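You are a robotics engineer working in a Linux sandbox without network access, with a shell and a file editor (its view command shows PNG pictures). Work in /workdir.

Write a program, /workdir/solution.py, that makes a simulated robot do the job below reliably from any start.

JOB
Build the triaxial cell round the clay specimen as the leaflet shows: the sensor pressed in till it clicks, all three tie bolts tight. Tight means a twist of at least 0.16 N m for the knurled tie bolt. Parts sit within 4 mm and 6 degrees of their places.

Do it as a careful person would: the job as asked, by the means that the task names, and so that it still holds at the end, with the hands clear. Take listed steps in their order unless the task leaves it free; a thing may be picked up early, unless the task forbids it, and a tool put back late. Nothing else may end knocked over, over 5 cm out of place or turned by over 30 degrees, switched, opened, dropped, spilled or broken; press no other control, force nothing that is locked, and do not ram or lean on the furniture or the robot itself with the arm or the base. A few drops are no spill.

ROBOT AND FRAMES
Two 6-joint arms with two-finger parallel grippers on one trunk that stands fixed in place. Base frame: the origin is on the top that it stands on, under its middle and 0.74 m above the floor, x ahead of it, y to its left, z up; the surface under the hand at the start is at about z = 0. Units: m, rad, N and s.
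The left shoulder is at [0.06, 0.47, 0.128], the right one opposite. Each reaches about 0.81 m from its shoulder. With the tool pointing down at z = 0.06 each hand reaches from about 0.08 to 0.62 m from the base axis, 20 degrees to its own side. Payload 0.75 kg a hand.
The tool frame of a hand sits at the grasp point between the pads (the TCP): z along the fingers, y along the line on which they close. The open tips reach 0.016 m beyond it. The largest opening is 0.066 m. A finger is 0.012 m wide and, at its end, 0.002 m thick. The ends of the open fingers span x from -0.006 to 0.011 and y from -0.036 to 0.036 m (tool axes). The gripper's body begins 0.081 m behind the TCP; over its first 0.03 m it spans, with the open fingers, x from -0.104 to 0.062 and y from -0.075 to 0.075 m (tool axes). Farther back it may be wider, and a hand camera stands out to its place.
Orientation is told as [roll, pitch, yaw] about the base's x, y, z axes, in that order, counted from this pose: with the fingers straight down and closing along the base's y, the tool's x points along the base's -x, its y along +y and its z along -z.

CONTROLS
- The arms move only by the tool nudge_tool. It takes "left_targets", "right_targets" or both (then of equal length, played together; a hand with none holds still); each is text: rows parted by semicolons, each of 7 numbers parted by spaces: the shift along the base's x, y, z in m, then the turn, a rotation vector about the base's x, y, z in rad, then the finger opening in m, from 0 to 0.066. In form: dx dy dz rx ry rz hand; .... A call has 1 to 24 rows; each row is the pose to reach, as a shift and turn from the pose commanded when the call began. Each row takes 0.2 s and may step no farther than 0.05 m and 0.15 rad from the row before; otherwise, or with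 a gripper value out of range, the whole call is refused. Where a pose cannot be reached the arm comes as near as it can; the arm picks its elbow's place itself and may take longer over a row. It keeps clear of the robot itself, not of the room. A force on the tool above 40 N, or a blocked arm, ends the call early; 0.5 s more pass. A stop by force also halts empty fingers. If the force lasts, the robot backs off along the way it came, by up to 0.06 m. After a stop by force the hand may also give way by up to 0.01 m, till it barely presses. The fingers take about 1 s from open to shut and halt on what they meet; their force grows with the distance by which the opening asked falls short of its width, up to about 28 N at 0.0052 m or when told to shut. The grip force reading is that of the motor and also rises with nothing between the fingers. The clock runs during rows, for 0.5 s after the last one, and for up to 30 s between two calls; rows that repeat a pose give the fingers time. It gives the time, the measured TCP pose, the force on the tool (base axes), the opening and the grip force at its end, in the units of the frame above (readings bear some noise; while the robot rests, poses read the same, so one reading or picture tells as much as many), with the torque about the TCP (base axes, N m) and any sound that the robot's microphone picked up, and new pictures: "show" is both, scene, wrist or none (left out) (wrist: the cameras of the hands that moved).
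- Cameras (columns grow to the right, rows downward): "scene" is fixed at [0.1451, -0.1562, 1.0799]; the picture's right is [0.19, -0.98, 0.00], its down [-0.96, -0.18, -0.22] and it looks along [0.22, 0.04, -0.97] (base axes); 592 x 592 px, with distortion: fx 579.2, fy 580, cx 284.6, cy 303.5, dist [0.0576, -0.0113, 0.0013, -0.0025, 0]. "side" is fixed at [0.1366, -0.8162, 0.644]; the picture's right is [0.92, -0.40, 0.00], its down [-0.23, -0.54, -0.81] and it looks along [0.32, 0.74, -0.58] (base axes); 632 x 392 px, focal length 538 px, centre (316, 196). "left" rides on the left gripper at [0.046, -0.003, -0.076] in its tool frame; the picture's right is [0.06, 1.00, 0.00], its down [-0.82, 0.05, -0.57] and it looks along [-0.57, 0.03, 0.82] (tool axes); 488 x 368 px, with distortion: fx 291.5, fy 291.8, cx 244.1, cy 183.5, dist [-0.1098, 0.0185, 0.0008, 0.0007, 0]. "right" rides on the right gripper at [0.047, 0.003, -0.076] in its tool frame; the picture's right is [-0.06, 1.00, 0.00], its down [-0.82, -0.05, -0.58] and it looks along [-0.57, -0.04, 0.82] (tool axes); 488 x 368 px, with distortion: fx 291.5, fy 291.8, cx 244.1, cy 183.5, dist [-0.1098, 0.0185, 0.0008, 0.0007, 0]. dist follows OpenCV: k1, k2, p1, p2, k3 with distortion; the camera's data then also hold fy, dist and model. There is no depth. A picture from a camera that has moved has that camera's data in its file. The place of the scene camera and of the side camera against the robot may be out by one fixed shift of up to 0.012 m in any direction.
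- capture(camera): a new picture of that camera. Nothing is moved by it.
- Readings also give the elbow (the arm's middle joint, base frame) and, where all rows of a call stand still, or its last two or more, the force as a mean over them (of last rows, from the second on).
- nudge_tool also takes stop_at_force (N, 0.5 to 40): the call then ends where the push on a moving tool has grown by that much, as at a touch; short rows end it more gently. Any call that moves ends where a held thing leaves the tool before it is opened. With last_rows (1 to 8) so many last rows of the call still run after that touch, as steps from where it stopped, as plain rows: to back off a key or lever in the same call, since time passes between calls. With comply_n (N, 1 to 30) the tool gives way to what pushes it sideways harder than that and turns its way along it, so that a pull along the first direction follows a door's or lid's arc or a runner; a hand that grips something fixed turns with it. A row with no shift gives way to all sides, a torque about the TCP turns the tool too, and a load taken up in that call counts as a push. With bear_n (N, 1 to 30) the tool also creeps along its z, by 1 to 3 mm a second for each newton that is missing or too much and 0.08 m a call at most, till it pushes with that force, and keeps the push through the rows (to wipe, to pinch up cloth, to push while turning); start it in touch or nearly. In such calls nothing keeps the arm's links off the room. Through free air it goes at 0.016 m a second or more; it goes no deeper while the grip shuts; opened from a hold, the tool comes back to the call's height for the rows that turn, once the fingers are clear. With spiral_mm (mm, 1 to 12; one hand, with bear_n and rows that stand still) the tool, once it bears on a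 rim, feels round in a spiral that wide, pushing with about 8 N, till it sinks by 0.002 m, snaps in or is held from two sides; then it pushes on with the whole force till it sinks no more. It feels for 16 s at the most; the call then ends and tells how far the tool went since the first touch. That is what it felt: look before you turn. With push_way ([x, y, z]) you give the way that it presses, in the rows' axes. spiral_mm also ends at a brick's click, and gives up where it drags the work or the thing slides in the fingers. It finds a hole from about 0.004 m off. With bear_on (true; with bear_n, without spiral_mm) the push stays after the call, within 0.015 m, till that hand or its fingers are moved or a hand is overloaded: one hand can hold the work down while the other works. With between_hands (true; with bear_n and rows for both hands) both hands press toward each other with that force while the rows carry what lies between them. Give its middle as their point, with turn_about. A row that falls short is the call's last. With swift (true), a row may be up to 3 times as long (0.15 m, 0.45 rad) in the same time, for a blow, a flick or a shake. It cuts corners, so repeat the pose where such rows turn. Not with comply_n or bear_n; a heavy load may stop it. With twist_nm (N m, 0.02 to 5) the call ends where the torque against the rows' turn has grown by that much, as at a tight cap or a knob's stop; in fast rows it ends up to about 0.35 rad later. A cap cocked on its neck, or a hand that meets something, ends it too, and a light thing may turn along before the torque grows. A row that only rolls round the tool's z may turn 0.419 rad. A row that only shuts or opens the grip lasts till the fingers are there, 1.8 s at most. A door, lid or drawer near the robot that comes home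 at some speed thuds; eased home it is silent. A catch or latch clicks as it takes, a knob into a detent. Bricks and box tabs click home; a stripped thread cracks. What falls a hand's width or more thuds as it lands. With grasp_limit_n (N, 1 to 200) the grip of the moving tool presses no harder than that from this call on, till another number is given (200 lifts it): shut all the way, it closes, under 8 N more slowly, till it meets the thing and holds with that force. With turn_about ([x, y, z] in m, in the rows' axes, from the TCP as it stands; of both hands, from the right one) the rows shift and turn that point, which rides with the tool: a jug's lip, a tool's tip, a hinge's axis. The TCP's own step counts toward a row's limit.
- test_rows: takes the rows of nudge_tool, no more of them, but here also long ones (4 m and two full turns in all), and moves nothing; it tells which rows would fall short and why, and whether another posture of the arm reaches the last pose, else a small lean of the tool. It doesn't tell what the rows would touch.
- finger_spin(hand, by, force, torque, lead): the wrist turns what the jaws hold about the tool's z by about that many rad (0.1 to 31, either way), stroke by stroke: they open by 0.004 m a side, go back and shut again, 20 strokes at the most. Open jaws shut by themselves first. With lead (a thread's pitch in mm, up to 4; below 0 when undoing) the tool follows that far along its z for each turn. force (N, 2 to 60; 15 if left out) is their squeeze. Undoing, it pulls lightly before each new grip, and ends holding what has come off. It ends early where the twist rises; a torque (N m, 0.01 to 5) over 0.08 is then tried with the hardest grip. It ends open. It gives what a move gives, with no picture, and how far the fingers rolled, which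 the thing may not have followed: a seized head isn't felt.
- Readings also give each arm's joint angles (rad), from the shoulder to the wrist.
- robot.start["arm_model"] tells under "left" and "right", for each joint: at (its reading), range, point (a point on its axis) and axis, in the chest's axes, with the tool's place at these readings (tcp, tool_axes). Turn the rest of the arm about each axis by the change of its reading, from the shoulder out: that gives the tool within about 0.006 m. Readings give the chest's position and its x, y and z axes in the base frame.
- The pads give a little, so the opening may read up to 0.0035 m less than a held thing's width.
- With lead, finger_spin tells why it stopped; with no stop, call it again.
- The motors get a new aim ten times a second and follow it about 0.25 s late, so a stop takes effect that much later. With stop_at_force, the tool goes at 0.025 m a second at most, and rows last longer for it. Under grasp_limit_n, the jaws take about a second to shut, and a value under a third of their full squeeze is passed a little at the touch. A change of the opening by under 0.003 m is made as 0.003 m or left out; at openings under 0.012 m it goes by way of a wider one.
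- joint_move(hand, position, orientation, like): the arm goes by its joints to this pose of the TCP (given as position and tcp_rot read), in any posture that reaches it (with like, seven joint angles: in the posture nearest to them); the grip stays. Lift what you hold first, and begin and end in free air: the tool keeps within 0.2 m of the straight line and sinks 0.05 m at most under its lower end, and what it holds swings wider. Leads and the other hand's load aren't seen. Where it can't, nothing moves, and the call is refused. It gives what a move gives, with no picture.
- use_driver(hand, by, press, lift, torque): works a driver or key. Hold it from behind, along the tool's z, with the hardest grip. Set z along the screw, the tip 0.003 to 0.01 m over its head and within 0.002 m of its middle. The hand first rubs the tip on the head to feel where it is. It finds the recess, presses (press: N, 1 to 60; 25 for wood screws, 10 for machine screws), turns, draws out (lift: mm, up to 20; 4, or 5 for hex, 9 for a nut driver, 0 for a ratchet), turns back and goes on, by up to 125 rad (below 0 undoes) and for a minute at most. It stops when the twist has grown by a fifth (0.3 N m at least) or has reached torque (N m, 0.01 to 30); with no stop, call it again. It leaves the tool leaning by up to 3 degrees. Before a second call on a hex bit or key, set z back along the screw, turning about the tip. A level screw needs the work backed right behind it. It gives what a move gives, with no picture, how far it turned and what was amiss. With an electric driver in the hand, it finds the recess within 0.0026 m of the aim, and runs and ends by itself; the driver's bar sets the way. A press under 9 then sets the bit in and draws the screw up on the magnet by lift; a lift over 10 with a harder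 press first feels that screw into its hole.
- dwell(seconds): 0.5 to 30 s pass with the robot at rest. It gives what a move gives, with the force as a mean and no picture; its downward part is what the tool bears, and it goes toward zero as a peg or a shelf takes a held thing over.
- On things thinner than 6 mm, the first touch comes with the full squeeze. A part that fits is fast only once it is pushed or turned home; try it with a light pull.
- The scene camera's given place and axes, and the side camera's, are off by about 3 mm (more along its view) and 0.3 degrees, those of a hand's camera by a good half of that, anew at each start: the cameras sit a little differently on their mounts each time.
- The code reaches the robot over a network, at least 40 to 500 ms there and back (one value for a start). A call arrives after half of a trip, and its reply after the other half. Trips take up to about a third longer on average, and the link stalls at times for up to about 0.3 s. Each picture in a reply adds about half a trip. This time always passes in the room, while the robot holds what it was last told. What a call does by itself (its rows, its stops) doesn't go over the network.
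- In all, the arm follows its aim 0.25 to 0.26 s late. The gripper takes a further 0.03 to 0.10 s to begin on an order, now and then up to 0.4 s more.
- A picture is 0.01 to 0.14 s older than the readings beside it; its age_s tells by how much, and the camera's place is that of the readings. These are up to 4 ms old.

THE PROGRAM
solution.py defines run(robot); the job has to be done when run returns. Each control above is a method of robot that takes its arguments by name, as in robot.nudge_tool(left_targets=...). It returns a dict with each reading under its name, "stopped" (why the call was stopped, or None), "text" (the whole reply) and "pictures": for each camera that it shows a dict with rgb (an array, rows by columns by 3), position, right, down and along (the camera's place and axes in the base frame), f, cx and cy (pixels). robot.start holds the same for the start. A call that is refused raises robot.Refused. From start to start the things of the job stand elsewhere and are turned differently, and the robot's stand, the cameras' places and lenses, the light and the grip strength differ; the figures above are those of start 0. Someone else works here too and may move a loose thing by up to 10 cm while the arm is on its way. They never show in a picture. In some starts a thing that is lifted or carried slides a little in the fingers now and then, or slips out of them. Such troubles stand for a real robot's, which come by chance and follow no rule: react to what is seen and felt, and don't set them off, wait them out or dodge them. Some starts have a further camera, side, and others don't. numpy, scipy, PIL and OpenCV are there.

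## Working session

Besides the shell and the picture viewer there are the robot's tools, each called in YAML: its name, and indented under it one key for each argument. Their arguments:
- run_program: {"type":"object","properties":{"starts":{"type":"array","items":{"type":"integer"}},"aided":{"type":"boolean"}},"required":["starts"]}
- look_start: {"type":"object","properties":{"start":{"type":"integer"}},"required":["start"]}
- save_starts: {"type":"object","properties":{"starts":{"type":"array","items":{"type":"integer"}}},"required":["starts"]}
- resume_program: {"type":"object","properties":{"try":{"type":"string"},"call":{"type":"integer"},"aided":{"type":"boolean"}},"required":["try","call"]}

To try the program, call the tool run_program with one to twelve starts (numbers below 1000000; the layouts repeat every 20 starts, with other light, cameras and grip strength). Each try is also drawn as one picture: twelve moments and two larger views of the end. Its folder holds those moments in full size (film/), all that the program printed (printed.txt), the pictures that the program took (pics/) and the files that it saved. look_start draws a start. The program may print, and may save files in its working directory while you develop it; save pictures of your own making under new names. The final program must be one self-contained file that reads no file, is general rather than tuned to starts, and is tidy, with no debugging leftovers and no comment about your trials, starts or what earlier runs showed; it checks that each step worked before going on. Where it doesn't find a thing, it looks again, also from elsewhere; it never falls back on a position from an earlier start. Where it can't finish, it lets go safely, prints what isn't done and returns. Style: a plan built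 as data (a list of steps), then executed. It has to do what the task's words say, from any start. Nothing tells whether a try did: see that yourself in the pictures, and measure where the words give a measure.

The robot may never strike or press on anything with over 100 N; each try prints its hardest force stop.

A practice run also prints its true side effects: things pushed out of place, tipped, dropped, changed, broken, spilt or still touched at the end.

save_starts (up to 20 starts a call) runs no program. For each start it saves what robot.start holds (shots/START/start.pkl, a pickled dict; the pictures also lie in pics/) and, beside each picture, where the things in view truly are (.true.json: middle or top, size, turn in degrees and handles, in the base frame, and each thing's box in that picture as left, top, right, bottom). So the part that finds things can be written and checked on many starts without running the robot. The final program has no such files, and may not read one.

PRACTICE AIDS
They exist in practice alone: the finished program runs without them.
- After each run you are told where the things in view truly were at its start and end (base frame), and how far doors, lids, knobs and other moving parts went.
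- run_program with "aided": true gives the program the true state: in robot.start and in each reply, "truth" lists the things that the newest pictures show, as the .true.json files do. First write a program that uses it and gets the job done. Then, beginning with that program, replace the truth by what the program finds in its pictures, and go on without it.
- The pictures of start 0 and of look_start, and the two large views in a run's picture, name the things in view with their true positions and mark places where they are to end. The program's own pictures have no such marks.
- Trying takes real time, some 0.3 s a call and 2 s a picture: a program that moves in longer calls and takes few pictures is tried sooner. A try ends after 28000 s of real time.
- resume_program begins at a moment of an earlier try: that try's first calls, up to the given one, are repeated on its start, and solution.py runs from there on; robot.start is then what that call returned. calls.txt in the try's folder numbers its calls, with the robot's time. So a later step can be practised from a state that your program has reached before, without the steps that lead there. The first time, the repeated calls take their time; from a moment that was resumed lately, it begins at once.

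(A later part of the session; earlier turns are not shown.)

```bash
cd /workdir; cat src/a_geometry.py src/f_planner.py
```

```text
"""Builds the triaxial cell round the clay specimen, in the order of the leaflet.

One Kalman filter holds the pose of every part and the errors of the arms and cameras. It is fed
by fitting the outlines of the parts to the edges in the pictures. Each part is looked at before
it is taken, in the hand, over its seat and after it is let go; the free hand lends its camera.
"""
import itertools
from collections import Counter, namedtuple
from contextlib import suppress
from functools import cache, cached_property

import cv2
import numpy as np
from numpy.linalg import inv, norm
from scipy.spatial.distance import cdist
from scipy.spatial.transform import Rotation

MM = 0.001
X, Y, Z = np.eye(3)


class Trouble(Exception):
    """A step did not go as planned."""


# ---------------------------------------------------------------- frames

def skew(v):
    return np.array([[0, -v[2], v[1]], [v[2], 0, -v[0]], [-v[1], v[0], 0]])


def turn(axis, angle):
    """The rotation about an axis, for one angle or many."""
    angle = np.asarray(angle)[..., None, None]
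    return np.eye(3) + np.sin(angle) * skew(axis) + (1 - np.cos(angle)) * (skew(axis) @ skew(axis))


def rigid(rotation=np.eye(3), position=np.zeros(3)):
    frame = np.zeros(np.broadcast_shapes(np.shape(rotation)[:-2], np.shape(position)[:-1]) + (4, 4))
    frame[..., :3, :3], frame[..., :3, 3], frame[..., 3, 3] = rotation, position, 1
    return frame


def shift(offset):
    return rigid(position=offset)


def carry(frame, points):
    return points @ frame[..., :3, :3].swapaxes(-1, -2) + frame[..., None, :3, 3]


def exp6(step):
    return rigid(Rotation.from_rotvec(step[3:]).as_matrix(), step[:3])


def log6(frame):
    return np.r_[frame[:3, 3], Rotation.from_matrix(frame[:3, :3]).as_rotvec()]


def adjoint(frame):
    """Takes a small motion in the frame's own axes to one about the outer origin."""
    rotation = frame[:3, :3]
    return np.block([[rotation, skew(frame[:3, 3]) @ rotation], [np.zeros((3, 3)), rotation]])


def spread(millimetres, milliradians):
    """The six standard deviations of a pose."""
    return np.r_[np.broadcast_to(millimetres, 3), np.broadcast_to(milliradians, 3)] / 1000


def scatter(sigma, axes=np.eye(4)):
    """The covariance of a frame that is in doubt along and about these axes."""
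    root = adjoint(axes) * sigma
    return root @ root.T


def wrap(angle, period=2 * np.pi):
    return (angle + period / 2) % period - period / 2


def bearing(vector):
    return np.arctan2(vector[..., 1], vector[..., 0])


def level(angle):
    """The level unit vector with this bearing."""
    return np.stack([np.cos(angle), np.sin(angle), np.zeros_like(angle)], -1)


def is_lying(frame):
    return frame[2, 2] < 0.7


# ---------------------------------------------------------------- the arms' build

HANDS = ('left', 'right')
OTHER = {'left': 'right', 'right': 'left'}
SHOULDER = {'left': np.array([0.06, 0.47, 0.128]), 'right': np.array([0.06, -0.47, 0.128])}
JOINT_SIGNS = {'left': np.array([-1, 1, 1, -1, 1, -1]), 'right': np.ones(6)}
UPPER_ARM, FOREARM, HAND_LENGTH = np.array([0.05955, 0, 0.3]), 0.3, 0.1997
STRETCHED = np.arctan2(UPPER_ARM[0], UPPER_ARM[2])
JOINT_LOW = np.array([-3.02, -1.78, STRETCHED + 0.28, -3.02, 0.15, -3.02])
JOINT_HIGH = np.array([3.02, 1.19, 3.07, 3.02, 2.17, 3.02])
FINGERS_DOWN = np.diag([-1.0, 1.0, -1.0])
WIDE_OPEN = 0.066


def forward(angles):
    """The tool frame from the shoulder, and the motion that each joint gives it."""
    rotation, point, motions = np.eye(3), np.zeros(3), []
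    links = (0 * Z, UPPER_ARM, FOREARM * Z, 0 * Z, 0 * Z, HAND_LENGTH * Z)
    for axis, angle, link in zip((Z, Y, Y, Z, Y, Z), angles, links):
        rotation = rotation @ turn(axis, angle)
        motions.append(np.r_[skew(point) @ rotation @ axis, rotation @ axis])
        point = point + rotation @ link
    return rigid(rotation, point), np.transpose(motions)


def inverse(tools):
    """The joint angles for tool frames given from the shoulder; too far ones come out stretched."""
    wrist = tools[..., :3, 3] - HAND_LENGTH * tools[..., :3, 2]
    upper = norm(UPPER_ARM)
    bend = np.arccos(np.clip(((wrist ** 2).sum(-1) - upper ** 2 - FOREARM ** 2) / (2 * upper * FOREARM), -1, 1))
    waist, elbow = bearing(wrist), bend + STRETCHED
    shoulder = (np.arctan2(norm(wrist[..., :2], axis=-1), wrist[..., 2]) - STRETCHED
                - np.arctan2(FOREARM * np.sin(bend), upper + FOREARM * np.cos(bend)))
    rest = (turn(Z, waist) @ turn(Y, shoulder + elbow)).swapaxes(-1, -2) @ tools[..., :3, :3]
    return np.stack([waist, shoulder, elbow, bearing(rest[..., 2]), np.arccos(np.clip(rest[..., 2, 2], -1, 1)),
                     np.arctan2(rest[..., 2, 1], -rest[..., 2, 0])], -1)


def attitude(heading, tilt, roll=0.0):
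    """The tool's axes when its camera faces the heading and its fingers are tilted that way."""
    return turn(Z, heading) @ turn(Y, -np.asarray(tilt)) @ turn(X, roll) @ FINGERS_DOWN


def to_polar(hand, tool):
    """Bearing, radius and height about the shoulder, then heading from that bearing, tilt and roll."""
    offset = tool[..., :3, 3] - SHOULDER[hand]
    heading, pitch, roll = Rotation.from_matrix(tool[..., :3, :3] @ FINGERS_DOWN).as_euler('ZYX').T
    return np.stack([bearing(offset), norm(offset[..., :2], axis=-1), tool[..., 2, 3],
                     wrap(heading - bearing(offset)), -pitch, roll], -1)


def from_polar(hand, polar):
    angle, radius, height, heading, tilt, roll = np.moveaxis(np.asarray(polar, float), -1, 0)
    position = SHOULDER[hand] * (X + Y) + radius[..., None] * level(angle) + height[..., None] * Z
    return rigid(attitude(angle + heading, tilt, roll), position)


def read_tool(reply, hand):
    rotation = Rotation.from_euler('xyz', reply[f'{hand}_tcp_rot']).as_matrix() @ FINGERS_DOWN
    return rigid(rotation, reply[f'{hand}_position'])


def read_camera(picture):
    axes = np.transpose([picture['right'], picture['down'], picture['along']])
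    return rigid(Rotation.from_matrix(axes).as_matrix(), picture['position'])


def read_angles(reply, hand, tools):
    """Joint angles finer than the joint readings, from those and from readings of the tool frame."""
    angles = np.array(reply[f'{hand}_joint angles'])[[0, 1, 3, 4, 5, 6]] * JOINT_SIGNS[hand]
    tool, motions = forward(angles)
    noise = spread(0.25, 0.8)
    rows = [np.eye(6) / 0.0007] + [adjoint(inv(tool)) @ motions / noise[:, None]] * len(tools)
    misses = [np.zeros(6)] + [log6(inv(shift(SHOULDER[hand]) @ tool) @ read) / noise for read in tools]
    return angles + np.linalg.lstsq(np.vstack(rows), np.concatenate(misses), rcond=None)[0]


# ---------------------------------------------------------------- choosing poses and ways

BODY_MARGIN, ARM_MARGIN, WAY_MARGIN = 5 * MM, 12 * MM, 20 * MM
LINE_OF_SIGHT = np.array([0, -0.15, 1]) / np.hypot(0.15, 1)
GRASP_TILTS, GRASP_SPINS = np.radians(np.arange(-150, 151, 7.5)), np.radians(np.arange(0, 360, 10))
TIP_GAP, STAND_OFF, LIFT = 1.5 * MM, 70 * MM, 50 * MM
Choice = namedtuple('Choice', 'cost hand grasp width opening')


def release_opening(shape):
    return min(shape.grip.width + 14 * MM, WIDE_OPEN)


def joint_length(steps):
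    """About how far, in metres, the hand goes in these steps of the joints."""
    return norm(steps * [0.45, 0.45, 0.35, 0.17, 0.2, 0.13], axis=-1)


class Planner:
    """Tells which poses an arm can take, and finds ways between them."""

    def __init__(self, world):
        self.world = world
        self.tried = {hand: [] for hand in HANDS}       # a second attempt is better made with another grasp

    def ease(self, hand, tools):
        """How far, in rad, the nearest joint is from its end. A stretched arm is unsteady, so the elbow counts less."""
        angles = self.world.angles_for(hand, tools)
        return np.minimum((angles - JOINT_LOW) / [1, 1, 3, 1, 1, 1], JOINT_HIGH - angles).min(-1)

    def balls(self, hand, tools=None):
        """An arm and its load as centres and radii, where it is or at these tool frames."""
        world, load = self.world, self.world.held(hand)
        tools = world.tool(hand)[None] if tools is None else tools
        links = robot_links(hand, tools, world.opening[hand])
        if load:
            points = carry(tools @ world.value[load], skin(world.shape[load]))
            links.append((points, np.zeros(points.shape[1])))
        return (np.vstack([centres.reshape(-1, 3) for centres, _ in links]),
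                np.concatenate([np.tile(radii, len(tools)) for _, radii in links]))

    def clearance(self, hand, tools, opening, ignore=(), other_arm=None, table=True):
        """For each tool frame, the room that the arm and its load have; the bulkier links are asked for more."""
        world, load = self.world, self.world.held(hand)
        solids, links = world.solids(ignore), robot_links(hand, tools, opening)
        margins = [0, 0] + [BODY_MARGIN] * len(HAND_BALLS) + [ARM_MARGIN] * 2
        if load and load not in ignore:
            links.append((carry(tools @ world.value[load], skin(world.shape[load])), 0))
            margins.append(0)
        room = np.full(tools.shape[:-2], 0.06)
        for (centres, radii), margin in zip(links, margins):
            distance = solids.distance(centres)
            if table or margin:
                distance = np.minimum(distance, centres[..., 2])
            if other_arm:
                apart = (cdist(centres.reshape(-1, 3), other_arm[0]) - other_arm[1]).min(1)
                distance = np.minimum(distance, apart.reshape(distance.shape) - ARM_MARGIN)
            room = np.minimum(room, (distance - radii).min(-1) - margin)
        return room

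    def stops(self, hand, end, room):
        """Joint angles for one end of a way, followed by those of places with room above and beside it."""
        angle, radius, height, heading, tilt, roll = to_polar(hand, end)
        tools = from_polar(hand, [
            (angle + aside / radius, max(radius - pull, 0.2), height + rise, heading, tilt * share, roll * share)
            for rise in (0.02, 0.07, 0.12, 0.18, 0.25, 0.32) for pull in (-0.06, 0, 0.07, 0.16, 0.26)
            for aside, share in ((0, 1), (0, 0.4), (-0.08, 1), (0.08, 1))])
        tools = tools[self.ease(hand, tools) > 0.06]
        return self.world.angles_for(hand, np.vstack([end[None], tools[room(tools) > WAY_MARGIN]]))

    def route(self, hand, goal, margin=WAY_MARGIN):
        """A short one of many ways up, across and down that keeps clear, as joint angles row by row."""
        world, other_arm = self.world, self.balls(OTHER[hand])
        ends = np.array([world.tool(hand), goal])

        def room(tools):
            return self.clearance(hand, tools, world.opening[hand], other_arm=other_arm)

        @cache
        def is_clear(start, end):
            angles = np.linspace(start, end, int(joint_length(np.subtract(end, start)) / 0.015) + 2)
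            near_ends = end_room[:, None] + 0.2 * joint_length(angles - np.array([[first[0]], [last[0]]]))
            return (room(world.tools_at(hand, angles)) >= np.minimum(near_ends.min(0), margin)).all()

        end_room = room(ends) - 1.5 * MM
        if end_room[1] < 0 or self.ease(hand, goal) < 0:
            raise Trouble(f'the {hand} arm cannot be where it is needed')
        first, last = (self.stops(hand, end, room) for end in ends)
        lengths = joint_length(first - first[0])[:, None] + joint_length(first[:, None] - last) + joint_length(last - last[0])
        ranks = np.unique(np.geomspace(1, lengths.size, 700).astype(int)) - 1
        for index in np.argsort(lengths, axis=None)[ranks]:
            corners = [tuple(angles) for angles in (first[0], first[index // len(last)], last[index % len(last)], last[0])]
            if is_clear(*corners[:2]) and is_clear(*corners[2:]) and is_clear(*corners[1:3]):
                return self.paced(hand, np.array(corners))
        raise Trouble(f'the {hand} arm has no clear way')

    def paced(self, hand, corners):
        """Rows along a way: short ones at its corners and where there is little room, since the arm trails behind."""
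        marks = np.r_[0, np.cumsum(joint_length(np.diff(corners, axis=0)) + 1e-9)]
        along = np.linspace(0, marks[-1], int(marks[-1] / 0.008) + 2)

        def angles_at(places):
            return np.transpose([np.interp(places, marks, joint) for joint in corners.T])

        room = self.clearance(hand, self.world.tools_at(hand, angles_at(along)), self.world.opening[hand])
        steps = np.clip(np.minimum(0.65 * room, np.sqrt(0.02 * np.abs(along[:, None] - marks).min(1))), 0.008, 0.04)
        rows = np.r_[0, np.cumsum(2 * np.diff(along) / (steps[1:] + steps[:-1]))]
        return angles_at(np.interp(np.linspace(0, rows[-1], int(rows[-1]) + 2)[1:], rows, along))

    def viewpoints(self, hand, target, distances, lowest=0.0):
        """Tool frames in reach from which the hand's camera looks at a point."""
        headings, tilts, distances = (grid.ravel() for grid in np.meshgrid(
            np.radians(np.arange(0, 360, 15)), np.radians(np.arange(-30, 41, 10)), distances))
        eye, axes = self.world.value[hand, 'lens'], attitude(headings, tilts)
        sights = eye[:3, 3] + distances[:, None] * (eye[:3, :3] @ LINE_OF_SIGHT)
        tools = rigid(axes, target - np.einsum('nij,nj->ni', axes, sights))
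        radius = norm((tools[:, :3, 3] - SHOULDER[hand])[:, :2], axis=1)
        return tools[(self.ease(hand, tools) > 0.1) & (tools[:, 2, 3] > lowest) & (radius > 0.2)]

    def first_clear(self, hand, tools, costs, other_arm, room=WAY_MARGIN + 5 * MM):
        """The cheapest of these tool frames that has room."""
        order = np.argsort(costs)
        for batch in np.array_split(order, len(order) // 20 + 1):
            clear = self.clearance(hand, tools[batch], WIDE_OPEN, other_arm=other_arm) > room if len(batch) else []
            if np.any(clear):
                return tools[batch[clear][0]]
        raise Trouble(f'the {hand} hand has no place to look from')

    def grasps(self, name, pose):
        """Tool frames in a part's frame, by place along its axis, by tilt and by spin about its axis."""
        grip = self.world.shape[name].grip
        if is_lying(pose):
            tilts, spins = GRASP_TILTS, GRASP_SPINS + bearing(pose[2])
            heights = np.array([[grip.height]] + [[height] for height, _ in grip.others])
        else:
            tilts, spins = GRASP_TILTS[np.abs(GRASP_TILTS) < 1.4], GRASP_SPINS
            lowest = grip.floor + TIP_GAP + 6.2 * MM * (np.cos(tilts) + np.abs(np.sin(tilts)))
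            heights = np.maximum(grip.height, lowest)[None]
        return rigid(attitude(spins, tilts[:, None]), heights[..., None, None] * Z) @ shift(-PAD * Z)

    def bother(self, hand, name, tools, offsets, opening):
        """What speaks against gripping a part with these tool frames, backing off from there and moving by the offsets."""
        stages = np.array([tools, tools @ shift(-0.035 * Z), tools @ shift(-STAND_OFF * Z)] + [shift(way) @ tools for way in offsets])
        ease = self.ease(hand, stages).min(0)
        cost = np.full(ease.shape, np.inf)
        able = (ease > 0.02) & (np.abs(tools[..., 2, 1]) < 0.12) & (tools[..., 2, 2] < -0.2)
        if able.any():
            room = self.clearance(hand, stages[:, able], opening, ignore=[name], table=False).min(0)
            polars = to_polar(hand, tools[able])
            cost[able] = np.where(room > 2 * MM, 0, np.inf) + 3 * np.exp(-room / 0.007) + 2 * np.exp(-ease[able] / 0.08) \
                + polars[:, 4] ** 2 + 0.03 * polars[:, 3] ** 2
            for tried in self.tried[hand]:
                cost[able] += 3 * np.exp(-(((tools[able] - tried) * [1.4, 1.4, 1.4, 30]) ** 2).sum((1, 2)))
        return cost

    def can_turn(self, hand, name, tools):
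        able = (self.ease(hand, tools) > 0.06) & (tools[..., 2, 2] < -0.5)
        if able.any():
            able[able] = self.clearance(hand, tools[able], release_opening(self.world.shape[name]), [name], table=False) > 2.5 * MM
        return able

    def arcs(self, hand, name, tools):
        """For tool frames all round an upright part, through how many rad the hand can turn it clockwise."""
        able = self.can_turn(hand, name, tools)
        reached = np.cumprod([np.roll(able, k, axis=-1) for k in range(len(GRASP_SPINS))], axis=0)
        return GRASP_SPINS[1] * reached[1:].sum(0)

    def swing(self, hand, name, axis, grasp, most):
        """Through how many rad the arm can take a grasp clockwise round an axis."""
        tools = axis @ rigid(turn(Z, -np.arange(0.05, most, 0.05))) @ grasp
        return 0.05 * np.cumprod(self.can_turn(hand, name, tools)).sum()

    def placing(self, hand, name, tools, approach, turning):
        """What speaks against ending with tool frames that lie all round a part; turning weighs the arc that is left."""
        cost = self.bother(hand, name, tools, approach, release_opening(self.world.shape[name]))
        return cost + turning / (self.arcs(hand, name, tools) + 0.01) if turning else cost

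    def looks_alike(self, name, seat, turns):
        """Whether a part may sit on its seat turned by these angles."""
        return np.abs(wrap(turns, 2 * np.pi / (1 if is_lying(seat) else self.world.shape[name].symmetry or 36))) < 0.01

    def endings(self, name, pose, seat, approach, turning=0):
        """For each hand and each grasp of a part, the least that speaks against ending with it on a seat."""
        tools, allowed = seat @ self.grasps(name, pose), self.looks_alike(name, seat, GRASP_SPINS - GRASP_SPINS[:, None])
        return {hand: np.where(allowed, self.placing(hand, name, tools, approach, turning)[..., None, :], np.inf).min(-1)
                for hand in HANDS}

    def choose(self, name, pose, endings=None):
        """The best hand, grasp and opening to take a part from a pose. The usual place and a wide opening are liked best."""
        grip, choices = self.world.shape[name].grip, []
        widths = [grip.width] + [width for _, width in grip.others]
        for place, (grasps, width) in enumerate(zip(self.grasps(name, pose), widths)):
            for hand, (narrow, spare) in itertools.product(HANDS, enumerate((22 * MM, 11 * MM))):
                opening = min(width + spare, WIDE_OPEN)
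                costs = self.bother(hand, name, pose @ grasps, [LIFT * Z], opening) + narrow + 0.5 * place
                costs += endings[hand][place] if endings else 0
                choices.append(Choice(costs.min(), hand, grasps.reshape(-1, 4, 4)[costs.argmin()], width, opening))
        return min(choices, key=lambda choice: choice.cost)

    def best_turn(self, name, seat, approach, turning):
        """How best to turn a held part about its axis on its seat."""
        tools = seat @ rigid(turn(Z, GRASP_SPINS)) @ inv(self.world.value[name])
        costs = self.placing(self.world.holder[name], name, tools, approach, turning)
        costs[~self.looks_alike(name, seat, GRASP_SPINS)] = np.inf
        if costs.min() == np.inf:
            raise Trouble(f'the {name} cannot be set down the way it is held')
        return rigid(turn(Z, GRASP_SPINS[costs.argmin()]))

    def choose_for_turning(self, name, seat):
        """The best hand and first grasp for strokes round a part while it sinks to its seat, and their arc."""
        shape, poses = self.world.shape[name], (self.world.pose(name), seat)
        grasps = self.grasps(name, seat)[0]
        costs = np.array([np.maximum(*(self.placing(hand, name, pose @ grasps, [], 4) for pose in poses)) for hand in HANDS])
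        if costs.min() == np.inf:
            raise Trouble(f'no hand can turn the {name}')
        side, tilt, spin = np.unravel_index(costs.argmin(), costs.shape)
        choice = Choice(costs.min(), HANDS[side], grasps[tilt, spin], shape.grip.width, release_opening(shape))
        return choice, min(self.swing(choice.hand, name, pose, choice.grasp, 6) for pose in poses)

    def stopover(self, name, endings):
        """A grasp and a place on the table such that a part put down there can be taken on to its seat."""
        pose, best = self.world.pose(name), (np.inf, None, None)
        least = self.choose(name, pose).cost
        places = table_grid(0.04, (0.12, -0.4), (0.5, 0.4))
        room = self.world.solids([name]).distance(places + 0.02 * Z, 0.15)
        reach = np.max([norm(places - SHOULDER[hand] * (X + Y), axis=1) for hand in HANDS], axis=0)
        rest = np.eye(4)
        if is_lying(pose):
            rest = lying_frame(self.world.shape[name])
            rest = rest @ rigid(turn(Z, bearing(rest[2]) - bearing(pose[2])))
        for place in places[np.argsort(0.2 * reach - room)[:45:3]]:
            for heading in np.radians(np.arange(0, 360, 45) if is_lying(pose) else [0]):
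                spot = rigid(turn(Z, heading), place) @ rest
                onward = self.choose(name, spot, endings)
                if least + onward.cost < best[0]:
                    first = self.choose(name, pose, self.endings(name, pose, spot, [LIFT * Z]))
                    best = min(best, (first.cost + onward.cost, first, spot), key=lambda option: option[0])
            if best[0] < least + 4 or least == np.inf:
                break
        if best[0] == np.inf:
            raise Trouble(f'no hand can bring the {name} to its place')
        return best[1:]
```

```bash
cd /workdir; cat src/e_eyes.py src/d_world.py
```

```text
# ---------------------------------------------------------------- following and finding the parts

TABLE_LOW, TABLE_HIGH = np.array([-0.06, -0.62]), np.array([0.78, 0.58])
SCENERY = ('rack', 'leaflet')
FAINT = ('tube', 'ram')
LEEWAY = scatter(spread(1.0, 8))
# How a part moves between the pads: from one look to the next, when it is lifted or pressed, and when it slides.
CREEP, GIVE, SLIDE = spread([0.2, 0.05, 0.2], [1, 1.5, 1]), spread([0.3, 0.15, 0.3], [8, 12, 8]), spread([4, 0, 4], [0, 70, 0])
SHOVE = spread([0.6, 0.6, 0], [0, 0, 8])


def table_grid(step, low=TABLE_LOW, high=TABLE_HIGH):
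    x, y = np.meshgrid(*(np.arange(first, last, step) for first, last in zip(low, high)))
    return np.c_[x.ravel(), y.ravel(), np.zeros(x.size)]


def lying_frame(shape):
    """A turned part at rest on its side, with its axis along x."""
    ends = np.array([(height, part.radius) for part in shape.drums for height in (part.low, part.high)])
    middle = (ends[:, 0].min() + ends[:, 0].max()) / 2
    slopes = np.linspace(-0.12, 0.12, 49)[:, None]
    heights = (ends[:, 1] * np.cos(slopes) - (ends[:, 0] - middle) * np.sin(slopes)).max(1)
    return rigid(turn(Y, np.pi / 2 - slopes[heights.argmin(), 0]), heights.min() * Z) @ shift(-middle * Z)


def resting_frames(shape, lying):
    """The ways in which a shape may rest, each with its first spot over the origin."""
    rest = lying_frame(shape) if lying else np.eye(4)
    rest = shift(-carry(rest, shape.spots[0].point)[0] * (X + Y)) @ rest
    sector = 2 * np.pi / (1 if lying else shape.symmetry or 360)
    return rigid(turn(Z, np.arange(0, sector - 1e-3, np.radians(10 if lying else 4)))) @ rest


def resting_spread(pose, millimetres, milliradians, tipping=1.0):
    """The doubt in a resting part's pose, in its own axes: along the table and about the vertical, little else."""
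    upward = np.abs(pose[2, :3])
    return spread(millimetres * (1 - upward ** 2) + 0.15, milliradians * upward ** 2 + tipping)


def is_surprise(fit, guess, cov):
    """Whether a fit lies farther from a guess than the doubt in both explains."""
    pull = fit.weight @ log6(inv(guess) @ fit.frame) + fit.pull
    weight = fit.weight + inv(LEEWAY) / 100
    return pull @ np.linalg.solve(weight + weight @ cov @ weight, pull) > 30


class Eyes:
    """Takes pictures and puts what they show into the filter."""

    def __init__(self, world, arms):
        self.world, self.arms = world, arms
        self.table_colour, self.missed = {}, Counter()

    def view(self, camera):
        world, view = self.world, View(camera, self.arms.picture(camera))
        view.angles = world.angles.get(camera)
        inward = inv(world.camera(camera))
        for hand in HANDS:
            links = robot_links(hand, world.tool(hand), world.opening[hand], np.arange(16, -72, -4))
            for centres, radii in links[:2] if hand == camera else links:
                view.block_out(carry(inward, centres), radii, 6 if hand == camera else 3)
        grid = table_grid(0.012, (0.05, -0.55), (0.55, 0.45))
        rays = carry(inward, grid)
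        rays = rays[view.shows(rays) & (norm(rays, axis=1) < 2.2 * world.camera(camera)[2, 3])]
        rays = rays[~self.screens(view).hide(rays, np.zeros(3), 8 * MM)]
        if len(rays) > 40:
            self.table_colour[camera] = np.median(view.at(view.colours, view.project(rays)), axis=0)
        view.table = self.table_colour.setdefault(camera, np.median(view.colours, axis=(0, 1)))
        return view

    def screens(self, view, but=None):
        inward = inv(self.world.camera(view.camera))
        return Solids([(FIXTURES, inward)] + [(shape, inward @ self.world.pose(name))
                                              for name, shape in self.world.shape.items() if name != but])

    def take_in(self, view, name, fit):
        def miss_and_slope():
            frame, slope = self.world.seen_from(view.camera, name)
            return log6(inv(frame) @ fit.frame), slope
        self.world.update(miss_and_slope, fit.weight, fit.pull)

    def best_fit(self, view, name, guess, cov):
        """Fits a part near a guess. The camera of the hand that holds it also looks whether it has slid."""
        world = self.world
        fitter = Fitter(view, world.shape[name], self.screens(view, name))
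        fit = fitter.fit(guess, cov + LEEWAY)
        if fit and fit.support < 0.7 and world.holder[name] == view.camera:
            slid = fitter.fit(guess, cov + LEEWAY + scatter(SLIDE, world.pads(name)))
            if slid and slid.count > 40 and slid.support > max(fit.support + 0.2, 0.62):
                return slid
        return fit

    def track(self, view, name):
        """Refines a part from a picture. Says True if it is there, False if it is not, None if it cannot be told."""
        world, holder = self.world, self.world.holder[name]
        guess, slope = world.seen_from(view.camera, name)
        cov = slope @ world.cov @ slope.T
        fit = view.resolves(guess[:3, 3]) and self.best_fit(view, name, guess, cov)
        if not fit:
            return None
        if fit.support < (0.5 if fit.colour > 0.15 or holder else 0.7):
            return False
        if fit.colour < 0.15 and fit.count < 60 and not (holder in HANDS and fit.support > 0.8):
            return None
        if is_surprise(fit, guess, cov):
            if fit.support < (0.8 if name in FAINT else 0.62) or fit.count < 30 or holder == 'base':
                return False
            if holder:
                moved = GIVE + SLIDE * (holder == view.camera)
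                if is_surprise(fit, guess, cov + scatter(moved, world.pads(name))):
                    return False
                world.loosen(name, moved, world.pads(name))
            elif name == 'base' and view.camera in HANDS:
                world.loosen((view.camera, 'slack'), 2 * SLACK)
                world.loosen(name, SHOVE)
            else:
                world.loosen(name, np.abs(log6(inv(guess) @ fit.frame)))
        self.take_in(view, name, fit)
        return True

    def check_slots(self, view):
        """The rim of the head plate fits however it is turned, so its slots are searched for by themselves."""
        world = self.world
        angle = Fitter(view, HEAD, self.screens(view, 'head')).better_turn(world.seen_from(view.camera, 'head')[0])
        if angle:
            world.value['head'] = world.value['head'] @ rigid(turn(Z, angle))
            world.loosen('head', spread(0, [0, 0, 15]))
            self.track(view, 'head')

    def look(self, camera):
        """A picture, and for each known part whether it was seen in its place."""
        view = self.view(camera)
        view.seen = {name: self.track(view, name) for name in SHAPES if name in self.world.shape and name not in SCENERY}
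        for name, seen in view.seen.items():
            self.missed[name] = 0 if seen else self.missed[name] + (seen is False)
        riders = [seen for name, seen in view.seen.items() if self.world.holder[name] == 'base']
        if riders.count(True) > riders.count(False) + 1:
            self.missed['base'] = 0        # glare may hide the base, but what stands on it tells that it is there
        if view.seen.get('head') and camera in HANDS:
            self.check_slots(view)
        return view

    def free_cells(self, name, cells):
        """Those places on the table or the rack's plate where a loose part could rest."""
        world = self.world
        if 'leaflet' in world.shape and name != 'leaflet':
            x, y, _ = carry(inv(world.pose('leaflet')), cells).T
            cells = cells[(y < -0.005) | (np.abs(x) > 0.215 + 0.2 * y)]
        if 'rack' in world.shape:
            on_rack = Solids([(RACK, world.pose('rack'))]).distance(cells + 4 * MM * Z) < 6 * MM
            cells = np.vstack([cells, cells[on_rack] + RACK_TOP * MM * Z])
        return cells[world.solids([name]).distance(cells + 12 * MM * Z, 0.02) > 6 * MM]

    def likely_poses(self, view, name, lying, near=None, most=15):
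        """The resting poses at which the spots of a part best have their colours."""
        shape, inward = guise(name, lying), inv(self.world.camera(view.camera))
        rests, step = resting_frames(shape, lying), 3 * MM
        if name == 'leaflet':
            rests, step = rests[rests[:, 0, 1] > 0.5], 9 * MM       # it is large, and it faces the robot
        offsets = carry(rests, np.array([spot.point for spot in shape.spots]))
        cells = self.free_cells(name, table_grid(step) if near is None else table_grid(step, near[:2] - 0.14, near[:2] + 0.14))
        points = carry(inward, cells + offsets[0, 0])
        first = view.likeness(shape.spots[0].colour, view.project(points)) * view.shows(points) * view.resolves(points)
        likely, kept = np.flatnonzero(first > 0.25), []
        for batch in np.array_split(likely, len(likely) * len(rests) // 100000 + 1):
            cell, rest = np.repeat(batch, len(rests)), np.tile(np.arange(len(rests)), len(batch))
            lost = 1 - first[cell]
            for k, spot in enumerate(shape.spots[1:], 1):
                points = carry(inward, cells[cell] + offsets[rest, k])
                lost = lost + np.where(view.shows(points), 1 - view.likeness(spot.colour, view.project(points)), 0.5)
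                keep = lost < 0.55 * k + 1
                cell, rest, lost = cell[keep], rest[keep], lost[keep]
            keep = np.argsort(lost)[:5000]
            kept.append((cell[keep], rest[keep], lost[keep]))
        cell, rest, lost = map(np.concatenate, zip(*kept))
        poses = []
        while len(cell) and len(poses) < most:
            best = lost.argmin()
            poses.append((1 - lost[best] / len(shape.spots), shift(cells[cell[best]]) @ rests[rest[best]]))
            keep = norm(cells[cell] - cells[cell[best]], axis=1) > 4 * step
            cell, rest, lost = cell[keep], rest[keep], lost[keep]
        return poses

    def recall(self, views):
        """Goes through pictures, setting the arm back in the filter to where it was for each."""
        now = dict(self.world.angles)
        for view in views:
            if view.camera in HANDS:
                self.world.note_angles(view.camera, view.angles)
            yield view
        for hand in HANDS:
            self.world.note_angles(hand, now[hand])

    def evidence(self, view, name, pose):
        """How much a picture speaks for a part resting about there, or against it; and the pose that fits."""
        eye = self.world.camera(view.camera)
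        doubt = resting_spread(pose, 9 if name == 'leaflet' else 3, 50) + spread(3 * eye[2, 3], 3)
        fit = Fitter(view, guise(name, is_lying(pose)), self.screens(view, name)).fit(inv(eye) @ pose, np.diag(doubt ** 2))
        if fit is None or not view.resolves(fit.frame[:3, 3]):
            return 0, pose
        foot = carry(eye @ fit.frame @ inv(pose), pose[:3, 3])[0]
        foot = eye[:3, 3] + (foot - eye[:3, 3]) * (pose[2, 3] - eye[2, 3]) / (foot[2] - eye[2, 3])
        return (fit.support * np.sqrt(fit.colour) - 0.45) * min(1, fit.count / 25), rigid(pose[:3, :3], foot)

    def find(self, name, views, ways, hints=()):
        """Looks for a part, upright or lying as the ways allow, and enters it anew if the pictures agree on a place."""
        candidates, poses, near = [], [], hints[0][:3, 3] if hints else None
        for view in self.recall(views):
            guesses = [guess for lying in ways for guess in self.likely_poses(view, name, lying, near)]
            for likeness, pose in guesses + [(1, hint) for hint in hints]:
                evidence, pose = self.evidence(view, name, pose)
                candidates.append((likeness * (evidence + 0.45), pose))
        for _, pose in sorted(candidates, key=lambda candidate: -candidate[0]):
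            if len(poses) < 12 and all(norm((pose - other)[:3, 3]) > 7 * MM for other in poses):
                poses.append(pose)
        sums = np.sum([[self.evidence(view, name, pose)[0] for pose in poses] for view in self.recall(views)], axis=0)
        if not poses or sums.max() < 0.1:
            return False
        pose = poses[sums.argmax()]
        turning = 100 if SHAPES[name].symmetry or is_lying(pose) else 0
        self.world.add(name, guise(name, is_lying(pose)), pose, resting_spread(pose, 12 if len(views) == 1 else 4, turning))
        self.missed[name] = 0
        return any([self.track(view, name) for view in self.recall(views)]) or self.world.forget(name)


# ---------------------------------------------------------------- the filter

SLACK = spread(0.6, 2.0)
PAD = 10 * MM       # from the tool's origin to the middle of the pads


class World:
    """What is known of the parts and of the robot's errors: named blocks of six numbers, filtered."""

    def __init__(self, start):
        self.value, self.block, self.cov = {}, {}, np.zeros((0, 0))
        self.shape, self.holder = {}, {}
        self.angles, self.opening, self.lens_as_read = {}, {}, {}
        for hand in HANDS:
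            tool = read_tool(start, hand)
            self.lens_as_read[hand] = inv(tool) @ read_camera(start['pictures'][hand])
            self.angles[hand] = read_angles(start, hand, [tool])
            self.opening[hand] = start[f'{hand}_opening']
            self.put((hand, 'mount'), shift(SHOULDER[hand]), spread(6, 6))
            self.put((hand, 'joints'), np.zeros(6), np.array([12, 10, 10, 40, 30, 45]) / 1000)
            self.put((hand, 'slack'), np.eye(4), SLACK)
            self.put((hand, 'lens'), self.lens_as_read[hand], spread(1.5, 4))
        self.put('scene', read_camera(start['pictures']['scene']), spread(7, 5))

    def put(self, name, value, sigma):
        """Starts a block afresh."""
        if name not in self.block:
            self.block[name] = slice(len(self.cov), len(self.cov) + 6)
            self.cov = np.pad(self.cov, (0, 6))
        self.value[name] = value
        self.cov[self.block[name]] = self.cov[:, self.block[name]] = 0
        self.loosen(name, sigma)

    def loosen(self, name, sigma, axes=np.eye(4)):
        self.cov[self.block[name], self.block[name]] += scatter(sigma, axes)

    def add(self, name, shape, pose, sigma, holder=None):
        self.shape[name], self.holder[name] = shape, holder
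        self.put(name, pose, sigma)

    def forget(self, name):
        self.shape.pop(name, None)
        self.holder[name] = None

    def note_angles(self, hand, angles):
        """Takes in a reading; the farther the arm has gone, the more of its slack is new."""
        kept = np.exp(-norm(angles - self.angles[hand]) / 0.4) * 0.93
        name = hand, 'slack'
        self.value[name] = exp6(kept * log6(self.value[name]))
        self.cov[self.block[name]] *= kept
        self.cov[:, self.block[name]] *= kept
        self.loosen(name, SLACK * np.sqrt(1 - kept ** 2))
        self.angles[hand] = angles

    def chain(self, name, parent=None):
        """The frame of a block on top of its parent, and its motion for each number of the state."""
        frame, slope = parent or (np.eye(4), np.zeros((6, len(self.cov))))
        frame, slope = frame @ self.value[name], slope.copy()
        slope[:, self.block[name]] += adjoint(frame)
        return frame, slope

    def chain_tool(self, hand):
        mount, slope = self.chain((hand, 'mount'))
        tool, motions = forward(self.angles[hand] + self.value[hand, 'joints'])
        slope[:, self.block[hand, 'joints']] = adjoint(mount) @ motions
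        return self.chain((hand, 'slack'), (mount @ tool, slope))

    def chain_camera(self, camera):
        return self.chain((camera, 'lens'), self.chain_tool(camera)) if camera in HANDS else self.chain(camera)

    def chain_holder(self, holder):
        return holder and (self.chain_tool(holder) if holder in HANDS else self.chain_part(holder))

    def chain_part(self, name):
        return self.chain(name, self.chain_holder(self.holder[name]))

    def tool(self, hand):
        return self.chain_tool(hand)[0]

    def camera(self, camera):
        return self.chain_camera(camera)[0]

    def pose(self, name):
        return self.chain_part(name)[0]

    def held(self, hand):
        return next((name for name, holder in self.holder.items() if holder == hand), None)

    def in_hand(self, name):
        return self.holder[name] in HANDS

    def pads(self, name):
        """The middle of the pads in the frame of the part that they hold."""
        return inv(self.value[name]) @ shift(PAD * Z)

    def solids(self, but=()):
        """The fixtures and the parts that are not in a hand."""
        return Solids([(FIXTURES, np.eye(4))] + [(shape, self.pose(name)) for name, shape in self.shape.items()
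                                                 if name not in but and not self.in_hand(name)])

    def angles_for(self, hand, tools):
        """The joint readings at which the tool truly has these frames."""
        nominal = inv(self.value[hand, 'mount']) @ tools @ inv(self.value[hand, 'slack'])
        return inverse(nominal) - self.value[hand, 'joints']

    def tools_at(self, hand, readings):
        nominal = np.array([forward(angles + self.value[hand, 'joints'])[0] for angles in readings])
        return self.value[hand, 'mount'] @ nominal @ self.value[hand, 'slack']

    def seen_from(self, camera, name):
        """A part's frame in a camera's, and its motion in its own axes for each number of the state."""
        (eye, eye_slope), (pose, slope) = self.chain_camera(camera), self.chain_part(name)
        return inv(eye) @ pose, adjoint(inv(pose)) @ (slope - eye_slope)

    def hand_over(self, name, holder):
        """From now on the part rides with this hand or this other part, or with nothing."""
        pose, slope = self.chain_part(name)
        parent, parent_slope = self.chain_holder(holder) or (np.eye(4), 0)
        change = np.eye(len(self.cov))
        change[self.block[name]] = adjoint(inv(pose)) @ (slope - parent_slope)
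        self.cov = change @ self.cov @ change.T
        self.value[name], self.holder[name] = inv(parent) @ pose, holder

    def grasp(self, name, hand):
        """The fingers have shut on a part: its axis now lies midway between them."""
        self.hand_over(name, hand)
        self.shape[name] = SHAPES[name]
        self.loosen(name, spread([1, 1, 0.4], [12, 12, 8]))
        points = self.shape[name].grip.height * Z + [[0, 0, 0], [0, 0, 0.03]]

        def miss_and_slope():
            across = self.value[name][1, :3]
            slope = np.zeros((2, len(self.cov)))
            slope[:, self.block[name]] = np.c_[[across] * 2, np.cross(points, across)]
            return -carry(self.value[name], points)[:, 1], slope
        self.update(miss_and_slope, np.diag(np.array([0.25, 0.6]) ** -2) / MM ** 2)

    def update(self, miss_and_slope, weight, pull=0):
        """An iterated Kalman update. The function gives what the state misses a measurement by, and its slope."""
        before, step = dict(self.value), np.zeros(len(self.cov))
        for _ in range(2):
            miss, slope = miss_and_slope()
            gain = self.cov @ slope.T @ inv(weight @ slope @ self.cov @ slope.T + np.eye(len(miss)))
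            step = gain @ (weight @ (miss + slope @ step) + pull)
            for name, value in before.items():
                part = step[self.block[name]]
                self.value[name] = value + part if value.ndim == 1 else value @ exp6(part)
        self.cov -= gain @ weight @ slope @ self.cov
        self.cov = (self.cov + self.cov.T) / 2
```

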